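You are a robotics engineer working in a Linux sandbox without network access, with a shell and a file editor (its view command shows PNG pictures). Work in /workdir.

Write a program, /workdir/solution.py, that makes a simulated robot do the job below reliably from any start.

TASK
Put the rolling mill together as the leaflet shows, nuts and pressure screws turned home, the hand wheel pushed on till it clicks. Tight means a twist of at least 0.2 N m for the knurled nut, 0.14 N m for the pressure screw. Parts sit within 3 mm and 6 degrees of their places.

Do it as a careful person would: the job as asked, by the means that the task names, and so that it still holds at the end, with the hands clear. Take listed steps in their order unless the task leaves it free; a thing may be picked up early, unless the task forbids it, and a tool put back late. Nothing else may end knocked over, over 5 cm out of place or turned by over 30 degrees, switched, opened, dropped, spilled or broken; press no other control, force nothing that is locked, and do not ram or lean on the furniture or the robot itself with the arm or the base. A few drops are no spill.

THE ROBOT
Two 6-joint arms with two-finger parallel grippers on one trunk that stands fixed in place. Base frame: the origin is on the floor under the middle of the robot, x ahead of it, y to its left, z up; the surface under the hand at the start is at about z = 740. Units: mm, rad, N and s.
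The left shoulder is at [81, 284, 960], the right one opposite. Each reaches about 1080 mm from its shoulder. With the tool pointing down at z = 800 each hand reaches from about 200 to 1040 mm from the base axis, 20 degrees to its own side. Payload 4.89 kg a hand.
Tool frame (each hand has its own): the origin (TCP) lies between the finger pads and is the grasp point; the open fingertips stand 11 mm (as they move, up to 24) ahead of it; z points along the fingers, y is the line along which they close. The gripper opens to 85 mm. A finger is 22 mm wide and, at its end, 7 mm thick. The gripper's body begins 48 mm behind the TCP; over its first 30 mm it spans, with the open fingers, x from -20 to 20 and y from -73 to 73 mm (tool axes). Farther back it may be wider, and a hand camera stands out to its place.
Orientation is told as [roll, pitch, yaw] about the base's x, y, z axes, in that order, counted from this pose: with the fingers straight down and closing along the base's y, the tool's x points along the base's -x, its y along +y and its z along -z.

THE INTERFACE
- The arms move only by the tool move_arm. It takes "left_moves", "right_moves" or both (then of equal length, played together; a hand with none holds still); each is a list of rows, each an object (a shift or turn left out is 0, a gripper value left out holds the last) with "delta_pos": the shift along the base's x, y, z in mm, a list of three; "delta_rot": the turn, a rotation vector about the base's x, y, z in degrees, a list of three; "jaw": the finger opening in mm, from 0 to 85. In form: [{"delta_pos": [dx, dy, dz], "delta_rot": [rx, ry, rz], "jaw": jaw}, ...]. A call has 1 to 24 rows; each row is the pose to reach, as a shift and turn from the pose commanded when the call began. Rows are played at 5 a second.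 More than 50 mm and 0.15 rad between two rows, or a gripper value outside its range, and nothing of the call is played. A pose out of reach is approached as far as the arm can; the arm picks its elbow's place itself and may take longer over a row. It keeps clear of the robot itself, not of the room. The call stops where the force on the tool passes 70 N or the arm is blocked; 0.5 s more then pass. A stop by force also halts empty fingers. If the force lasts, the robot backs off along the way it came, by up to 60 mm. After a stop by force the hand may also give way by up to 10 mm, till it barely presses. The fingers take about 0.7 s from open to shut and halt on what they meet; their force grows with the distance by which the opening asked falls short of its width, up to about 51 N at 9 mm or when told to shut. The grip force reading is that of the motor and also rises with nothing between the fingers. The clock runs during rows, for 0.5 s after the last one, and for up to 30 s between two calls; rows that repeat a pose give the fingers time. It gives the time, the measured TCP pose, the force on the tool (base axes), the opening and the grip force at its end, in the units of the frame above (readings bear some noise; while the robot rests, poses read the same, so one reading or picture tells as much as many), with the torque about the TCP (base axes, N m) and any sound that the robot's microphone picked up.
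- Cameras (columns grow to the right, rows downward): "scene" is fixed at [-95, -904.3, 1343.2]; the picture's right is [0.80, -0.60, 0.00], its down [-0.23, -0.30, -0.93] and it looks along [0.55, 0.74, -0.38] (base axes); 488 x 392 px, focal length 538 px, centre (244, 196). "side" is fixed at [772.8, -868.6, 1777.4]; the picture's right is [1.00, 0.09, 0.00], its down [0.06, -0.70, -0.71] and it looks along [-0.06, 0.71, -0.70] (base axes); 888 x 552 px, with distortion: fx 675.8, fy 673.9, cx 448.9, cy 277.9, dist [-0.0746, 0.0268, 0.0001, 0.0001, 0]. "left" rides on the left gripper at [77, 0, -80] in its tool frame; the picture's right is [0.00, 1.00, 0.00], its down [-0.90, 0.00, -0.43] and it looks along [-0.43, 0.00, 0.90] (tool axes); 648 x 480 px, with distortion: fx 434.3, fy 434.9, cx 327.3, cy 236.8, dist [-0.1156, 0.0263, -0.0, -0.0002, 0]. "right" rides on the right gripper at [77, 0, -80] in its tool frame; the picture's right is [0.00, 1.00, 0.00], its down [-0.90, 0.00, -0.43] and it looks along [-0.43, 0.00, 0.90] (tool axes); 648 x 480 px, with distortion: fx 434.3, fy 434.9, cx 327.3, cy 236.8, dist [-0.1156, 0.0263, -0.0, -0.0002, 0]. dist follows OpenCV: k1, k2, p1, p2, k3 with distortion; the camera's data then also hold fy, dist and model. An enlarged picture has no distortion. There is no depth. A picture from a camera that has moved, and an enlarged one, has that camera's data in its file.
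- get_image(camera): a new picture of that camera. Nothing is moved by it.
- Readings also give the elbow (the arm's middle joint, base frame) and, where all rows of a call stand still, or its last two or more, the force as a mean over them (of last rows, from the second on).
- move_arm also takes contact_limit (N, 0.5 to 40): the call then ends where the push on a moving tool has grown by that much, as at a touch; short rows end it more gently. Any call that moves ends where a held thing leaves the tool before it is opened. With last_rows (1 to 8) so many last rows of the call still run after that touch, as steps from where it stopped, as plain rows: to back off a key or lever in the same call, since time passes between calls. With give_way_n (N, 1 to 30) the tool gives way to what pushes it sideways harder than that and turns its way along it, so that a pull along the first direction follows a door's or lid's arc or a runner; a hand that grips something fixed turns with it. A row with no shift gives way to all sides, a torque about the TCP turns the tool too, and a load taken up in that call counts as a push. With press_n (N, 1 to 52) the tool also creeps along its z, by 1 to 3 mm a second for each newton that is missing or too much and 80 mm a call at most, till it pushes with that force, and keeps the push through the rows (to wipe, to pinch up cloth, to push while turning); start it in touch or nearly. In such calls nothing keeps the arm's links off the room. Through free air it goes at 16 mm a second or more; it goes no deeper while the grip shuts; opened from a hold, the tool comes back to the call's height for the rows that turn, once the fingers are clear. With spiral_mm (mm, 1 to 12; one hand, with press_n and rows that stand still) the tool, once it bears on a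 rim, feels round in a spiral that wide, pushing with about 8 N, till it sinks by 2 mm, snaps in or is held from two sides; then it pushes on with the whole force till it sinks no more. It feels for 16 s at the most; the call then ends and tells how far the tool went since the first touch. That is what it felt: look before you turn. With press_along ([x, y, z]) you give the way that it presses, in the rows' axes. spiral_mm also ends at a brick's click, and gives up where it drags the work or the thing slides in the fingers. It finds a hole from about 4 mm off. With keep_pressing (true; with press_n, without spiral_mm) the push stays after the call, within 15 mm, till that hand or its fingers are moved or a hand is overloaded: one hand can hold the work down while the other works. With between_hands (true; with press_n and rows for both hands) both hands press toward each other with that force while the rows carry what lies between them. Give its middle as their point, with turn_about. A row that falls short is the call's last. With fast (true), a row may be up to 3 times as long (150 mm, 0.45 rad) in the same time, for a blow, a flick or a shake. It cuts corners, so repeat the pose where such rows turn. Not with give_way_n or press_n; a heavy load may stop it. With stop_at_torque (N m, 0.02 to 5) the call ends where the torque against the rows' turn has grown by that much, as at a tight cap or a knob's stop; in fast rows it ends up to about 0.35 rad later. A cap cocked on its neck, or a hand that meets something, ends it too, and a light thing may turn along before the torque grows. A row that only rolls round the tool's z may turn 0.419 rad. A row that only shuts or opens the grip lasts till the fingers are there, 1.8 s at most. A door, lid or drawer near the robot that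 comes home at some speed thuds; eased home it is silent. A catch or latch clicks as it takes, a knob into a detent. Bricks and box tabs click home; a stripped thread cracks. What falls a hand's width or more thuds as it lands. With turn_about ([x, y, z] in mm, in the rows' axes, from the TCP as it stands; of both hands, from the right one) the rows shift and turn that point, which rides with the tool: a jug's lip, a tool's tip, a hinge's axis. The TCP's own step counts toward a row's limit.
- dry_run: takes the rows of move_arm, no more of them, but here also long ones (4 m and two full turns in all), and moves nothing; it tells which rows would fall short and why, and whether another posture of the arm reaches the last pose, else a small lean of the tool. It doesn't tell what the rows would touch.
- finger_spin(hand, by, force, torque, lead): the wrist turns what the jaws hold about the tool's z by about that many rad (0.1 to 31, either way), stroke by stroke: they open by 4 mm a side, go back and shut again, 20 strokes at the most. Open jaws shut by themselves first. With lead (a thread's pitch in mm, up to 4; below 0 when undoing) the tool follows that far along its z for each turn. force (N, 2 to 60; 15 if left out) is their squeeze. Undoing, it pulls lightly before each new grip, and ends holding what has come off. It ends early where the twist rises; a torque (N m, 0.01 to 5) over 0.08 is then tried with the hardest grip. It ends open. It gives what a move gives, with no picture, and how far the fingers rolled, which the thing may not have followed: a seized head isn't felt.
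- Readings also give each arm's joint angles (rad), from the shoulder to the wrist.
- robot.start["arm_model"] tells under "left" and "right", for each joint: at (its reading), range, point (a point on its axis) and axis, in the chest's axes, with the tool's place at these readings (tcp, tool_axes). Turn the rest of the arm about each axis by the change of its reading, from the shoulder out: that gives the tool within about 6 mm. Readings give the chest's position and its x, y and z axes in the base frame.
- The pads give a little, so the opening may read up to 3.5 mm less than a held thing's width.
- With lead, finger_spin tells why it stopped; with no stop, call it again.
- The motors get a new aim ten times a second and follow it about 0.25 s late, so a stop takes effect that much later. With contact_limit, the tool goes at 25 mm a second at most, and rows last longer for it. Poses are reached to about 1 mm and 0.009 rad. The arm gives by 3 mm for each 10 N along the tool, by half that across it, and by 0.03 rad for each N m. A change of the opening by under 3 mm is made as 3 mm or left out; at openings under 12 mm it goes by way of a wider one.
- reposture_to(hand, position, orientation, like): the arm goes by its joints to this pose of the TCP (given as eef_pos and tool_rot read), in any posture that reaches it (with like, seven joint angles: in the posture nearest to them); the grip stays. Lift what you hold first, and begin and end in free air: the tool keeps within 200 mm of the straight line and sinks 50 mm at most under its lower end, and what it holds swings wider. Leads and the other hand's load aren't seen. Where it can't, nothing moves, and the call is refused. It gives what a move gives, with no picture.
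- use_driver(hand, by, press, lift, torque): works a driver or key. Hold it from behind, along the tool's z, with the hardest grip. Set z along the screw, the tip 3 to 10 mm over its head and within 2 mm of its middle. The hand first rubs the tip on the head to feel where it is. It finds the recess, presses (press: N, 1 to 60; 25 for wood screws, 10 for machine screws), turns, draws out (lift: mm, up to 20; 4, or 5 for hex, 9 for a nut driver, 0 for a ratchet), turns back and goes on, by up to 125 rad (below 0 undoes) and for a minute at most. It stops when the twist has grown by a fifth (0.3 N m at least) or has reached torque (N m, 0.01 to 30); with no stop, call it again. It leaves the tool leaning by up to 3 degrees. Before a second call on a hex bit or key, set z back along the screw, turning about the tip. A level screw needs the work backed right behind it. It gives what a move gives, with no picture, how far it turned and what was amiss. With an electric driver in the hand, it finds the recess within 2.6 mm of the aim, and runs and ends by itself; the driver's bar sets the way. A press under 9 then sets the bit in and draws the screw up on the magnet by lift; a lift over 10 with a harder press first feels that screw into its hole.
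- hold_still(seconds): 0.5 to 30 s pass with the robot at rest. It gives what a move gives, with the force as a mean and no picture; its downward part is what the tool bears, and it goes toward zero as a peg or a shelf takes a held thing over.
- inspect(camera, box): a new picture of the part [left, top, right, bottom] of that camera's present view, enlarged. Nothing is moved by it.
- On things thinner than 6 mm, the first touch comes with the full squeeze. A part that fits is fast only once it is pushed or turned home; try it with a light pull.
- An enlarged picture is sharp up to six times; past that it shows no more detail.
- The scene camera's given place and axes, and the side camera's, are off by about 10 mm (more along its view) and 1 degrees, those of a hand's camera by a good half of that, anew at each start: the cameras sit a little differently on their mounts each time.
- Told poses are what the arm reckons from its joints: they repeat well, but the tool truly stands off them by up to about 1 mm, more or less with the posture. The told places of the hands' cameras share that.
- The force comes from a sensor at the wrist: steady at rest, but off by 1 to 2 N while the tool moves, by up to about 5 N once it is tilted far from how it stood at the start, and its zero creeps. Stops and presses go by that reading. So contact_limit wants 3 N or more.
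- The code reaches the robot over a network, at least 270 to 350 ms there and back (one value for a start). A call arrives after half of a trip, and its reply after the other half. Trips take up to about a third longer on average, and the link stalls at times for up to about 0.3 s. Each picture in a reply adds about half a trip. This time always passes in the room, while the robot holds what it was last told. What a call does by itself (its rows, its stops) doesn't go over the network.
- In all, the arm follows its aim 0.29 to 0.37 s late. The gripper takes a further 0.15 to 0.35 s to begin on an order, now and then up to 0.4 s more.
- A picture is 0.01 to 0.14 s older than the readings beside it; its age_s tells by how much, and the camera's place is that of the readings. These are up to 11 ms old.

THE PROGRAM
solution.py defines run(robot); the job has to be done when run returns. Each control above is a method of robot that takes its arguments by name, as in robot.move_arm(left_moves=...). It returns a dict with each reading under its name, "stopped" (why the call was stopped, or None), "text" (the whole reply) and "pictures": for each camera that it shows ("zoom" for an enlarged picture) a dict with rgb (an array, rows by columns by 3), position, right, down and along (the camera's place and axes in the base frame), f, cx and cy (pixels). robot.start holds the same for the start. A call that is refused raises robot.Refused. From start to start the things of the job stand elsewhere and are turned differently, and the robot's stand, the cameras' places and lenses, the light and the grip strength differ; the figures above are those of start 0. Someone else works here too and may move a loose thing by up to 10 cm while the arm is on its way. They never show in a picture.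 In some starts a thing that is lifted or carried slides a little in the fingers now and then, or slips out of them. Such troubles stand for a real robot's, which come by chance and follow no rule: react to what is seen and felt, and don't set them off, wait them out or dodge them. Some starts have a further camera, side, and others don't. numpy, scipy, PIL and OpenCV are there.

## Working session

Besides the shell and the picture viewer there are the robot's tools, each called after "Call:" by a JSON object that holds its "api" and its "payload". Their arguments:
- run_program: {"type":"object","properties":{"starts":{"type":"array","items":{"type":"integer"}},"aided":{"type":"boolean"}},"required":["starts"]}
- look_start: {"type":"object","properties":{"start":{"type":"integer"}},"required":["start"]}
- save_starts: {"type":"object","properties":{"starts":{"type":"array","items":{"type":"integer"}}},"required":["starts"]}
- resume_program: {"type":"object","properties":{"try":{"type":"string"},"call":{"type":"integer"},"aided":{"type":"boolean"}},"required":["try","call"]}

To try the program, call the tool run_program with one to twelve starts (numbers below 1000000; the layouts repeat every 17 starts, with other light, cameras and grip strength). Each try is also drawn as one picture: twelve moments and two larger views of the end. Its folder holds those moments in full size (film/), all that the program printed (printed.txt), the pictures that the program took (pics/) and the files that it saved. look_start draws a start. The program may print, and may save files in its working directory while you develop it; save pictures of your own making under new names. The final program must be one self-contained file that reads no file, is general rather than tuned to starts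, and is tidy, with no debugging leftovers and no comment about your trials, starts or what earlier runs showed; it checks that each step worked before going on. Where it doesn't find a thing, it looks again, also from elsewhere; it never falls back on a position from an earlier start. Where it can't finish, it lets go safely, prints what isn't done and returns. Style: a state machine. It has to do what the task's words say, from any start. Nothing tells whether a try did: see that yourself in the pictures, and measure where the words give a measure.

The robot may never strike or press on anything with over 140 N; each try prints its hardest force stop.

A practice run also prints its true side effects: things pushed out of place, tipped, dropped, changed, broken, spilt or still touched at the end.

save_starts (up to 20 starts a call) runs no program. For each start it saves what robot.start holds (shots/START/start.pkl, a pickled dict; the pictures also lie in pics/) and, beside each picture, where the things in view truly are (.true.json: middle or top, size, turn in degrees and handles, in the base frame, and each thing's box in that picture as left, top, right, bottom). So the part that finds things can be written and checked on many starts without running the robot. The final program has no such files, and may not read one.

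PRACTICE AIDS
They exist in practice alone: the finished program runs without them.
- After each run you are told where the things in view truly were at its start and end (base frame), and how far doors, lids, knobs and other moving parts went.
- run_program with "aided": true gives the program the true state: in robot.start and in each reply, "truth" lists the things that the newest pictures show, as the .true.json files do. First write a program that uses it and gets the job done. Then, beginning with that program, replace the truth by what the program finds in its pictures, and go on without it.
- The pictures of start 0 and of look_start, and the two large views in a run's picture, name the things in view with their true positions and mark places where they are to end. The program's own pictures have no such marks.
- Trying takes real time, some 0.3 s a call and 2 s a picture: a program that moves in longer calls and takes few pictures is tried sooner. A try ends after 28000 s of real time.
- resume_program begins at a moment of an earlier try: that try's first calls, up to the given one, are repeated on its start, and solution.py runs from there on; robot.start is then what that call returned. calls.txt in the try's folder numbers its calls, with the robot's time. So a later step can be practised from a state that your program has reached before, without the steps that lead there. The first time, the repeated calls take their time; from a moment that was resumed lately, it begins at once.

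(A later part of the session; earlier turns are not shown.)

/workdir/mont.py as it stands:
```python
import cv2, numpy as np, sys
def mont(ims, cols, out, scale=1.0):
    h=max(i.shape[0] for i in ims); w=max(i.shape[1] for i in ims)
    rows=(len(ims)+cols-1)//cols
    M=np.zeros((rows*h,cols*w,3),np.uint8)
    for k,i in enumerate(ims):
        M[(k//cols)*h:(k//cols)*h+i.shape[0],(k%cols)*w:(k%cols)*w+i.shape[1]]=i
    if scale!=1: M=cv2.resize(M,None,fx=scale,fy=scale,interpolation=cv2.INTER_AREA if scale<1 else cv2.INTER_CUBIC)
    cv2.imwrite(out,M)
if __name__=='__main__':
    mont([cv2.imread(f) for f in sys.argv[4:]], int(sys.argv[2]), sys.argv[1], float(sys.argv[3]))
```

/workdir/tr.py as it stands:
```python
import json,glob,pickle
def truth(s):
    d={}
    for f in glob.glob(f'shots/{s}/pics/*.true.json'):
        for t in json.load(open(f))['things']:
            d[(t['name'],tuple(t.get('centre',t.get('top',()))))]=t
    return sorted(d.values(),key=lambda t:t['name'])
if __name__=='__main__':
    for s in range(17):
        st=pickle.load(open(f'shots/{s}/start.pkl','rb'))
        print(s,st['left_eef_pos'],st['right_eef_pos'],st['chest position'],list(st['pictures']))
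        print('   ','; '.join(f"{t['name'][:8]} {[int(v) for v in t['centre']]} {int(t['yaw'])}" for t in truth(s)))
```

Call:
{"api": "run_program", "payload": {"starts": [205,206,208,210,211,213,215,216,217,219]}}

```text
start 205: the program ran to its end; ended at 2109 s after 516 calls; force stops 0; side effects: none; picture: runs/035_start205/film.png
truly, at the start (base frame, mm): saddle bearing middle [679.0, 257.0, 750.0], turned -82.0 degrees; saddle bearing middle [759.0, 402.0, 750.0], turned -95.0 degrees; double bearing middle [692.0, 35.0, 760.0], turned -12.0 degrees; double bearing middle [736.0, 473.0, 760.0], turned -53.0 degrees; arch bearing middle [750.0, 304.0, 756.0], turned -91.0 degrees; arch bearing middle [848.0, 332.0, 756.0], turned -55.0 degrees; long roller middle [857.0, -190.0, 768.0], turned 0.0 degrees; short roller middle [943.0, -174.0, 768.0], turned -180.0 degrees; bridge plate middle [699.0, 137.0, 746.0], turned -9.0 degrees; bridge plate middle [681.0, 567.0, 746.0], turned -7.0 degrees; feed table middle [755.0, -70.0, 756.0], turned -66.0 degrees; feed table middle [738.0, -156.0, 756.0], turned -75.0 degrees; gear guard middle [896.0, 453.0, 799.0], turned 118.0 degrees; knurled nut middle [983.0, 6.0, 747.0], turned -54.0 degrees; knurled nut middle [822.0, -20.0, 747.0], turned 131.0 degrees; knurled nut middle [845.0, 246.0, 747.0], turned -153.0 degrees
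truly, at the end (base frame, mm): saddle bearing middle [850.0, 47.0, 792.0], turned -90.0 degrees; saddle bearing middle [850.0, 152.0, 792.0], turned -90.0 degrees; double bearing middle [850.0, 152.0, 822.0], turned 90.0 degrees; double bearing middle [850.0, 47.0, 822.0], turned 90.0 degrees; arch bearing middle [850.0, 152.0, 859.0], turned -90.0 degrees; arch bearing middle [850.0, 47.0, 859.0], turned -90.0 degrees; long roller middle [850.0, 96.0, 802.0], turned 0.0 degrees; short roller middle [850.0, 110.0, 843.0], turned 0.0 degrees; bridge plate middle [850.0, 151.0, 883.0], turned 90.0 degrees; bridge plate middle [850.0, 48.0, 883.0], turned 90.0 degrees; feed table middle [912.0, 99.0, 812.0], turned -91.0 degrees; feed table middle [788.0, 100.0, 812.0], turned -90.0 degrees; gear guard middle [850.0, 186.0, 813.0], turned -90.0 degrees; knurled nut middle [815.0, 48.0, 896.0], turned -138.0 degrees; knurled nut middle [885.0, 48.0, 896.0], turned 79.0 degrees; knurled nut middle [885.0, 152.0, 896.0], turned 150.0 degrees
Setback: the double bearing is not seen where it was
The rolling mill is put together.

start 206: the program ran to its end; ended at 2144 s after 496 calls; force stops 0; side effects: none; picture: runs/035_start206/film.png
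truly, at the start (base frame, mm): saddle bearing middle [664.0, 157.0, 750.0], turned -90.0 degrees; saddle bearing middle [634.0, 242.0, 750.0], turned -97.0 degrees; double bearing middle [952.0, 69.0, 760.0], turned -160.0 degrees; double bearing middle [729.0, 426.0, 760.0], turned 59.0 degrees; arch bearing middle [932.0, 243.0, 756.0], turned -72.0 degrees; arch bearing middle [798.0, 276.0, 756.0], turned -76.0 degrees; long roller middle [807.0, -190.0, 768.0], turned 0.0 degrees; short roller middle [893.0, -174.0, 768.0], turned -180.0 degrees; bridge plate middle [616.0, 479.0, 746.0], turned 41.0 degrees; bridge plate middle [794.0, 565.0, 746.0], turned -109.0 degrees; feed table middle [694.0, -90.0, 756.0], turned -2.0 degrees; feed table middle [668.0, -367.0, 756.0], turned 75.0 degrees; gear guard middle [817.0, 366.0, 799.0], turned 73.0 degrees; knurled nut middle [923.0, -4.0, 747.0], turned -78.0 degrees; knurled nut middle [636.0, 349.0, 747.0], turned -131.0 degrees; knurled nut middle [861.0, -24.0, 747.0], turned 46.0 degrees
truly, at the end (base frame, mm): saddle bearing middle [800.0, 48.0, 792.0], turned -90.0 degrees; saddle bearing middle [800.0, 152.0, 792.0], turned -90.0 degrees; double bearing middle [800.0, 48.0, 822.0], turned 90.0 degrees; double bearing middle [800.0, 152.0, 822.0], turned 90.0 degrees; arch bearing middle [800.0, 152.0, 859.0], turned -90.0 degrees; arch bearing middle [800.0, 48.0, 859.0], turned -90.0 degrees; long roller middle [800.0, 96.0, 802.0], turned 0.0 degrees; short roller middle [800.0, 110.0, 843.0], turned 0.0 degrees; bridge plate middle [799.0, 152.0, 883.0], turned 90.0 degrees; bridge plate middle [800.0, 48.0, 883.0], turned 91.0 degrees; feed table middle [862.0, 100.0, 812.0], turned 90.0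 degrees; feed table middle [738.0, 100.0, 812.0], turned -90.0 degrees; gear guard middle [800.0, 185.0, 813.0], turned -90.0 degrees; knurled nut middle [765.0, 48.0, 896.0], turned -123.0 degrees; knurled nut middle [835.0, 152.0, 896.0], turned -145.0 degrees; knurled nut middle [765.0, 152.0, 896.0], turned -140.0 degrees
Setback: the fingers missed the arch bearing
The rolling mill is put together.

start 208: the program ran to its end; ended at 2102 s after 477 calls; force stops 0; side effects: none; picture: runs/035_start208/film.png
truly, at the start (base frame, mm): saddle bearing middle [681.0, 318.0, 750.0], turned -63.0 degrees; saddle bearing middle [551.0, 261.0, 750.0], turned -60.0 degrees; double bearing middle [850.0, 413.0, 760.0], turned 20.0 degrees; double bearing middle [550.0, 430.0, 760.0], turned 93.0 degrees; arch bearing middle [679.0, 203.0, 756.0], turned -111.0 degrees; arch bearing middle [775.0, 312.0, 756.0], turned -80.0 degrees; long roller middle [757.0, -240.0, 768.0], turned 0.0 degrees; short roller middle [843.0, -224.0, 768.0], turned -180.0 degrees; bridge plate middle [733.0, 424.0, 746.0], turned 57.0 degrees; bridge plate middle [575.0, 523.0, 746.0], turned -67.0 degrees; feed table middle [679.0, -215.0, 756.0], turned -93.0 degrees; feed table middle [596.0, 28.0, 756.0], turned -30.0 degrees; gear guard middle [599.0, 101.0, 799.0], turned 94.0 degrees; knurled nut middle [883.0, 82.0, 747.0], turned 89.0 degrees; knurled nut middle [913.0, -131.0, 747.0], turned -151.0 degrees; knurled nut middle [863.0, 182.0, 747.0], turned -7.0 degrees
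truly, at the end (base frame, mm): saddle bearing middle [750.0, 102.0, 792.0], turned -90.0 degrees; saddle bearing middle [750.0, -2.0, 792.0], turned -90.0 degrees; double bearing middle [750.0, 102.0, 822.0], turned 90.0 degrees; double bearing middle [750.0, -3.0, 822.0], turned -90.0 degrees; arch bearing middle [750.0, -2.0, 859.0], turned -90.0 degrees; arch bearing middle [750.0, 102.0, 859.0], turned -90.0 degrees; long roller middle [750.0, 46.0, 802.0], turned 0.0 degrees; short roller middle [751.0, 60.0, 843.0], turned 180.0 degrees; bridge plate middle [750.0, 101.0, 883.0], turned 90.0 degrees; bridge plate middle [750.0, -2.0, 883.0], turned -90.0 degrees; feed table middle [812.0, 50.0, 812.0], turned 90.0 degrees; feed table middle [688.0, 50.0, 812.0], turned -89.0 degrees; gear guard middle [750.0, 135.0, 813.0], turned -90.0 degrees; knurled nut middle [785.0, 102.0, 896.0], turned 62.0 degrees; knurled nut middle [715.0, -2.0, 896.0], turned 171.0 degrees; knurled nut middle [785.0, -2.0, 896.0], turned 14.0 degrees
Setback: the pressure screw did not come up
Setback: the gear guard does not go in
The rolling mill is put together.

start 210: the program ran to its end; ended at 2726 s after 718 calls; force stops 0; side effects: none; picture: runs/035_start210/film.png
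truly, at the start (base frame, mm): saddle bearing middle [423.0, 144.0, 750.0], turned -71.0 degrees; saddle bearing middle [442.0, 275.0, 750.0], turned -54.0 degrees; double bearing middle [534.0, 258.0, 760.0], turned 148.0 degrees; double bearing middle [462.0, 427.0, 760.0], turned 146.0 degrees; arch bearing middle [735.0, 133.0, 756.0], turned -74.0 degrees; arch bearing middle [613.0, 203.0, 756.0], turned -84.0 degrees; long roller middle [607.0, -240.0, 768.0], turned 0.0 degrees; short roller middle [693.0, -224.0, 768.0], turned -180.0 degrees; bridge plate middle [712.0, 434.0, 746.0], turned -154.0 degrees; bridge plate middle [601.0, 457.0, 746.0], turned -61.0 degrees; feed table middle [460.0, -122.0, 756.0], turned -89.0 degrees; feed table middle [439.0, -254.0, 756.0], turned 87.0 degrees; gear guard middle [598.0, 331.0, 799.0], turned -76.0 degrees; knurled nut middle [501.0, 41.0, 747.0], turned 97.0 degrees; knurled nut middle [510.0, -244.0, 747.0], turned 58.0 degrees; knurled nut middle [385.0, 212.0, 747.0], turned 131.0 degrees
truly, at the end (base frame, mm): saddle bearing middle [600.0, -2.0, 792.0], turned -90.0 degrees; saddle bearing middle [600.0, 102.0, 792.0], turned -90.0 degrees; double bearing middle [600.0, 102.0, 822.0], turned 90.0 degrees; double bearing middle [600.0, -2.0, 822.0], turned 90.0 degrees; arch bearing middle [600.0, 102.0, 859.0], turned 90.0 degrees; arch bearing middle [600.0, -2.0, 859.0], turned -90.0 degrees; long roller middle [600.0, 46.0, 802.0], turned 0.0 degrees; short roller middle [600.0, 61.0, 843.0], turned 0.0 degrees; bridge plate middle [600.0, 101.0, 883.0], turned -90.0 degrees; bridge plate middle [599.0, -2.0, 883.0], turned -90.0 degrees; feed table middle [662.0, 50.0, 812.0], turned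 -90.0 degrees; feed table middle [538.0, 50.0, 812.0], turned 90.0 degrees; gear guard middle [600.0, 135.0, 813.0], turned -90.0 degrees; knurled nut middle [635.0, 102.0, 896.0], turned -77.0 degrees; knurled nut middle [565.0, 102.0, 896.0], turned 83.0 degrees; knurled nut middle [635.0, -2.0, 896.0], turned 134.0 degrees
The rolling mill is put together.

start 211: the program ran to its end; ended at 2370 s after 587 calls; force stops 0; side effects: none; picture: runs/035_start211/film.png
truly, at the start (base frame, mm): saddle bearing middle [575.0, 225.0, 750.0], turned -75.0 degrees; saddle bearing middle [566.0, 352.0, 750.0], turned -92.0 degrees; double bearing middle [697.0, 312.0, 760.0], turned 148.0 degrees; double bearing middle [992.0, 391.0, 760.0], turned -40.0 degrees; arch bearing middle [782.0, 260.0, 756.0], turned -122.0 degrees; arch bearing middle [777.0, 366.0, 756.0], turned -86.0 degrees; long roller middle [757.0, -190.0, 768.0], turned 0.0 degrees; short roller middle [843.0, -174.0, 768.0], turned -180.0 degrees; bridge plate middle [607.0, 413.0, 746.0], turned 84.0 degrees; bridge plate middle [782.0, 575.0, 746.0], turned 125.0 degrees; feed table middle [747.0, -45.0, 756.0], turned 172.0 degrees; feed table middle [998.0, -240.0, 756.0], turned 180.0 degrees; gear guard middle [701.0, 431.0, 799.0], turned 88.0 degrees; knurled nut middle [568.0, 127.0, 747.0], turned 151.0 degrees; knurled nut middle [624.0, -162.0, 747.0], turned -102.0 degrees; knurled nut middle [899.0, 2.0, 747.0], turned -160.0 degrees
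truly, at the end (base frame, mm): saddle bearing middle [750.0, 47.0, 792.0], turned -90.0 degrees; saddle bearing middle [750.0, 152.0, 792.0], turned -90.0 degrees; double bearing middle [750.0, 152.0, 822.0], turned 90.0 degrees; double bearing middle [750.0, 47.0, 822.0], turned -90.0 degrees; arch bearing middle [750.0, 48.0, 859.0], turned -90.0 degrees; arch bearing middle [750.0, 152.0, 859.0], turned -90.0 degrees; long roller middle [750.0, 96.0, 802.0], turned 0.0 degrees; short roller middle [750.0, 110.0, 843.0], turned -180.0 degrees; bridge plate middle [749.0, 152.0, 883.0], turned 91.0 degrees; bridge plate middle [750.0, 48.0, 883.0], turned -90.0 degrees; feed table middle [812.0, 100.0, 812.0], turned 90.0 degrees; feed table middle [688.0, 100.0, 812.0], turned -90.0 degrees; gear guard middle [750.0, 185.0, 813.0], turned -90.0 degrees; knurled nut middle [785.0, 48.0, 896.0], turned 157.0 degrees; knurled nut middle [715.0, 48.0, 896.0], turned -127.0 degrees; knurled nut middle [715.0, 152.0, 896.0], turned -125.0 degrees
Setback: the fingers missed the double bearing
Setback: the left arm was stopped on its way: stopped in row 1 (left hand): the held thing left the tool; the 
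Setback: the feed table did not come up
Setback: the feed table did not come up
Setback: the right arm was stopped on its way: stopped in row 4 (right hand): the held thing left the tool; th
Setback: the feed table is not seen where it was
Setback: the feed table is not seen where it was
Setback: the left arm was stopped on its way: stopped in row 9 (left hand): the held thing left the tool; the 
Setback: the gear guard did not come up
Setback: the left arm was stopped on its way: stopped in row 10 (left hand): the held thing left the tool; the
The rolling mill is put together.

start 213: the program ran to its end; ended at 2144 s after 498 calls; force stops 0; side effects: none; picture: runs/035_start213/film.png
truly, at the start (base frame, mm): saddle bearing middle [655.0, 222.0, 750.0], turned -124.0 degrees; saddle bearing middle [677.0, 363.0, 750.0], turned -93.0 degrees; double bearing middle [998.0, 101.0, 760.0], turned 22.0 degrees; double bearing middle [639.0, 579.0, 760.0], turned -20.0 degrees; arch bearing middle [869.0, 246.0, 756.0], turned -90.0 degrees; arch bearing middle [757.0, 385.0, 756.0], turned -91.0 degrees; long roller middle [857.0, -190.0, 768.0], turned 0.0 degrees; short roller middle [943.0, -174.0, 768.0], turned -180.0 degrees; bridge plate middle [953.0, 493.0, 746.0], turned 84.0 degrees; bridge plate middle [804.0, 553.0, 746.0], turned 121.0 degrees; feed table middle [733.0, 147.0, 756.0], turned 85.0 degrees; feed table middle [733.0, -113.0, 756.0], turned -116.0 degrees; gear guard middle [669.0, 476.0, 799.0], turned -39.0 degrees; knurled nut middle [823.0, 348.0, 747.0], turned 39.0 degrees; knurled nut middle [875.0, 316.0, 747.0], turned 109.0 degrees; knurled nut middle [719.0, 257.0, 747.0], turned -18.0 degrees
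truly, at the end (base frame, mm): saddle bearing middle [850.0, 48.0, 792.0], turned -90.0 degrees; saddle bearing middle [850.0, 152.0, 792.0], turned -90.0 degrees; double bearing middle [850.0, 152.0, 822.0], turned -90.0 degrees; double bearing middle [850.0, 48.0, 822.0], turned -90.0 degrees; arch bearing middle [850.0, 48.0, 859.0], turned 90.0 degrees; arch bearing middle [850.0, 152.0, 859.0], turned -90.0 degrees; long roller middle [850.0, 96.0, 802.0], turned 0.0 degrees; short roller middle [850.0, 110.0, 843.0], turned 0.0 degrees; bridge plate middle [850.0, 152.0, 883.0], turned 90.0 degrees; bridge plate middle [850.0, 47.0, 883.0], turned -90.0 degrees; feed table middle [788.0, 99.0, 812.0], turned 90.0 degrees; feed table middle [912.0, 100.0, 812.0], turned -90.0 degrees; gear guard middle [850.0, 185.0, 813.0], turned -90.0 degrees; knurled nut middle [885.0, 152.0, 896.0], turned 28.0 degrees; knurled nut middle [885.0, 48.0, 896.0], turned 98.0 degrees; knurled nut middle [815.0, 152.0, 896.0], turned -38.0 degrees
Setback: the feed table can't be fitted as it is held
The rolling mill is put together.

start 215: the program ran to its end; ended at 1980 s after 450 calls; force stops 0; side effects: none; picture: runs/035_start215/film.png
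truly, at the start (base frame, mm): saddle bearing middle [696.0, 192.0, 750.0], turned -75.0 degrees; saddle bearing middle [592.0, 314.0, 750.0], turned -86.0 degrees; double bearing middle [611.0, 48.0, 760.0], turned -148.0 degrees; double bearing middle [730.0, -86.0, 760.0], turned 161.0 degrees; arch bearing middle [816.0, 222.0, 756.0], turned -95.0 degrees; arch bearing middle [837.0, 335.0, 756.0], turned -63.0 degrees; long roller middle [807.0, -240.0, 768.0], turned 0.0 degrees; short roller middle [893.0, -224.0, 768.0], turned -180.0 degrees; bridge plate middle [686.0, 419.0, 746.0], turned -23.0 degrees; bridge plate middle [799.0, 437.0, 746.0], turned 141.0 degrees; feed table middle [722.0, -469.0, 756.0], turned 148.0 degrees; feed table middle [655.0, -154.0, 756.0], turned 72.0 degrees; gear guard middle [729.0, 286.0, 799.0], turned -60.0 degrees; knurled nut middle [607.0, 392.0, 747.0], turned -44.0 degrees; knurled nut middle [644.0, -250.0, 747.0], turned 97.0 degrees; knurled nut middle [926.0, 75.0, 747.0], turned -33.0 degrees
truly, at the end (base frame, mm): saddle bearing middle [800.0, -2.0, 792.0], turned -90.0 degrees; saddle bearing middle [800.0, 102.0, 792.0], turned -90.0 degrees; double bearing middle [800.0, 102.0, 822.0], turned -90.0 degrees; double bearing middle [800.0, -3.0, 822.0], turned 90.0 degrees; arch bearing middle [800.0, 102.0, 859.0], turned -90.0 degrees; arch bearing middle [800.0, -3.0, 859.0], turned -90.0 degrees; long roller middle [801.0, 46.0, 802.0], turned 0.0 degrees; short roller middle [801.0, 60.0, 843.0], turned -180.0 degrees; bridge plate middle [801.0, 101.0, 883.0], turned -90.0 degrees; bridge plate middle [800.0, -2.0, 883.0], turned 90.0 degrees; feed table middle [738.0, 49.0, 812.0], turned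 90.0 degrees; feed table middle [862.0, 50.0, 812.0], turned 90.0 degrees; gear guard middle [801.0, 136.0, 813.0], turned -90.0 degrees; knurled nut middle [765.0, 102.0, 896.0], turned -81.0 degrees; knurled nut middle [835.0, -2.0, 896.0], turned 134.0 degrees; knurled nut middle [765.0, -2.0, 896.0], turned -53.0 degrees
The rolling mill is put together.

start 216: the program ran to its end; ended at 1910 s after 425 calls; force stops 0; side effects: none; picture: runs/035_start216/film.png
truly, at the start (base frame, mm): saddle bearing middle [425.0, 221.0, 750.0], turned -122.0 degrees; saddle bearing middle [437.0, 316.0, 750.0], turned -65.0 degrees; double bearing middle [750.0, 194.0, 760.0], turned -55.0 degrees; double bearing middle [797.0, 368.0, 760.0], turned -99.0 degrees; arch bearing middle [519.0, 191.0, 756.0], turned -83.0 degrees; arch bearing middle [542.0, 276.0, 756.0], turned -120.0 degrees; long roller middle [607.0, -240.0, 768.0], turned 0.0 degrees; short roller middle [693.0, -224.0, 768.0], turned -180.0 degrees; bridge plate middle [601.0, 500.0, 746.0], turned 170.0 degrees; bridge plate middle [501.0, 411.0, 746.0], turned -112.0 degrees; feed table middle [447.0, -42.0, 756.0], turned 110.0 degrees; feed table middle [436.0, -438.0, 756.0], turned -153.0 degrees; gear guard middle [653.0, 261.0, 799.0], turned -172.0 degrees; knurled nut middle [720.0, 88.0, 747.0], turned 27.0 degrees; knurled nut middle [406.0, 115.0, 747.0], turned -24.0 degrees; knurled nut middle [498.0, -151.0, 747.0], turned 116.0 degrees
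truly, at the end (base frame, mm): saddle bearing middle [600.0, -2.0, 792.0], turned -90.0 degrees; saddle bearing middle [600.0, 102.0, 792.0], turned -90.0 degrees; double bearing middle [600.0, -2.0, 822.0], turned -90.0 degrees; double bearing middle [600.0, 102.0, 822.0], turned -90.0 degrees; arch bearing middle [600.0, -2.0, 859.0], turned -90.0 degrees; arch bearing middle [600.0, 102.0, 859.0], turned -90.0 degrees; long roller middle [600.0, 46.0, 802.0], turned 0.0 degrees; short roller middle [601.0, 61.0, 843.0], turned 180.0 degrees; bridge plate middle [599.0, -1.0, 883.0], turned 90.0 degrees; bridge plate middle [600.0, 102.0, 883.0], turned -90.0 degrees; feed table middle [662.0, 50.0, 812.0], turned 90.0 degrees; feed table middle [538.0, 50.0, 812.0], turned -90.0 degrees; gear guard middle [600.0, 135.0, 813.0], turned -90.0 degrees; knurled nut middle [635.0, 102.0, 896.0], turned -13.0 degrees; knurled nut middle [635.0, -2.0, 896.0], turned -4.0 degrees; knurled nut middle [565.0, -2.0, 896.0], turned 145.0 degrees
Setback: the saddle bearing is not seen where it was
The rolling mill is put together.

start 217: the program ran to its end; ended at 1986 s after 442 calls; force stops 0; side effects: none; picture: runs/035_start217/film.png
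truly, at the start (base frame, mm): saddle bearing middle [561.0, 260.0, 750.0], turned -62.0 degrees; saddle bearing middle [627.0, 397.0, 750.0], turned -110.0 degrees; double bearing middle [713.0, 434.0, 760.0], turned -8.0 degrees; double bearing middle [819.0, 440.0, 760.0], turned -107.0 degrees; arch bearing middle [875.0, 240.0, 756.0], turned -109.0 degrees; arch bearing middle [735.0, 321.0, 756.0], turned -87.0 degrees; long roller middle [757.0, -190.0, 768.0], turned 0.0 degrees; short roller middle [843.0, -174.0, 768.0], turned -180.0 degrees; bridge plate middle [570.0, 107.0, 746.0], turned -89.0 degrees; bridge plate middle [687.0, 540.0, 746.0], turned -46.0 degrees; feed table middle [591.0, -10.0, 756.0], turned -66.0 degrees; feed table middle [631.0, -109.0, 756.0], turned 41.0 degrees; gear guard middle [627.0, 338.0, 799.0], turned 80.0 degrees; knurled nut middle [654.0, 142.0, 747.0], turned 96.0 degrees; knurled nut middle [863.0, -21.0, 747.0], turned 72.0 degrees; knurled nut middle [882.0, 116.0, 747.0], turned 51.0 degrees
truly, at the end (base frame, mm): saddle bearing middle [750.0, 152.0, 792.0], turned -90.0 degrees; saddle bearing middle [750.0, 48.0, 792.0], turned -90.0 degrees; double bearing middle [750.0, 152.0, 822.0], turned -90.0 degrees; double bearing middle [750.0, 48.0, 822.0], turned -90.0 degrees; arch bearing middle [750.0, 152.0, 859.0], turned -90.0 degrees; arch bearing middle [750.0, 48.0, 859.0], turned -90.0 degrees; long roller middle [750.0, 96.0, 802.0], turned 0.0 degrees; short roller middle [751.0, 111.0, 843.0], turned 180.0 degrees; bridge plate middle [750.0, 151.0, 883.0], turned -90.0 degrees; bridge plate middle [750.0, 48.0, 883.0], turned -90.0 degrees; feed table middle [812.0, 100.0, 812.0],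 turned -90.0 degrees; feed table middle [688.0, 100.0, 812.0], turned 90.0 degrees; gear guard middle [750.0, 185.0, 813.0], turned -90.0 degrees; knurled nut middle [715.0, 48.0, 896.0], turned 80.0 degrees; knurled nut middle [715.0, 152.0, 896.0], turned 42.0 degrees; knurled nut middle [785.0, 152.0, 896.0], turned 24.0 degrees
The rolling mill is put together.

start 219: the program ran to its end; ended at 2506 s after 671 calls; force stops 0; side effects: mill table1 on the floor; picture: runs/035_start219/film.png
truly, at the start (base frame, mm): saddle bearing middle [601.0, 249.0, 750.0], turned -86.0 degrees; saddle bearing middle [593.0, 340.0, 750.0], turned -67.0 degrees; double bearing middle [676.0, 422.0, 760.0], turned 75.0 degrees; double bearing middle [589.0, -8.0, 760.0], turned 73.0 degrees; arch bearing middle [772.0, 246.0, 756.0], turned -103.0 degrees; arch bearing middle [743.0, 370.0, 756.0], turned -94.0 degrees; long roller middle [757.0, -190.0, 768.0], turned 0.0 degrees; short roller middle [843.0, -174.0, 768.0], turned -180.0 degrees; bridge plate middle [591.0, 505.0, 746.0], turned -155.0 degrees; bridge plate middle [777.0, 563.0, 746.0], turned -17.0 degrees; feed table middle [574.0, 112.0, 756.0], turned -80.0 degrees; feed table middle [558.0, -134.0, 756.0], turned 9.0 degrees; gear guard middle [935.0, 478.0, 799.0], turned -121.0 degrees; knurled nut middle [822.0, -51.0, 747.0], turned -57.0 degrees; knurled nut middle [670.0, -188.0, 747.0], turned 35.0 degrees; knurled nut middle [746.0, 317.0, 747.0], turned 69.0 degrees
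truly, at the end (base frame, mm): saddle bearing middle [750.0, 48.0, 792.0], turned -90.0 degrees; saddle bearing middle [750.0, 152.0, 792.0], turned -90.0 degrees; double bearing middle [750.0, 152.0, 822.0], turned 90.0 degrees; double bearing middle [750.0, 48.0, 822.0], turned 90.0 degrees; arch bearing middle [750.0, 48.0, 859.0], turned 90.0 degrees; arch bearing middle [750.0, 152.0, 859.0], turned -90.0 degrees; long roller middle [750.0, 95.0, 802.0], turned 0.0 degrees; short roller middle [751.0, 110.0, 843.0], turned -180.0 degrees; bridge plate middle [749.0, 152.0, 883.0], turned -90.0 degrees; bridge plate middle [749.0, 48.0, 883.0], turned -90.0 degrees; feed table middle [812.0, 99.0, 812.0], turned 90.0 degrees; feed table middle [499.0, -47.0, 18.0], turned 11.0 degrees; gear guard middle [935.0, 478.0, 799.0], turned -121.0 degrees; knurled nut middle [715.0, 48.0, 896.0], turned -58.0 degrees; knurled nut middle [715.0, 152.0, 896.0], turned 57.0 degrees; knurled nut middle [785.0, 152.0, 896.0], turned 60.0 degrees
Setback: the left arm was stopped on its way: stopped in row 9 (left hand): the held thing left the tool; the 
Setback: the left arm was stopped on its way: stopped in row 1 (left hand): the held thing left the tool; the 
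Setback: the left arm was stopped on its way: stopped in row 12 (left hand): the held thing left the tool; the
Not done: feed table, gear guard, hand wheel
```

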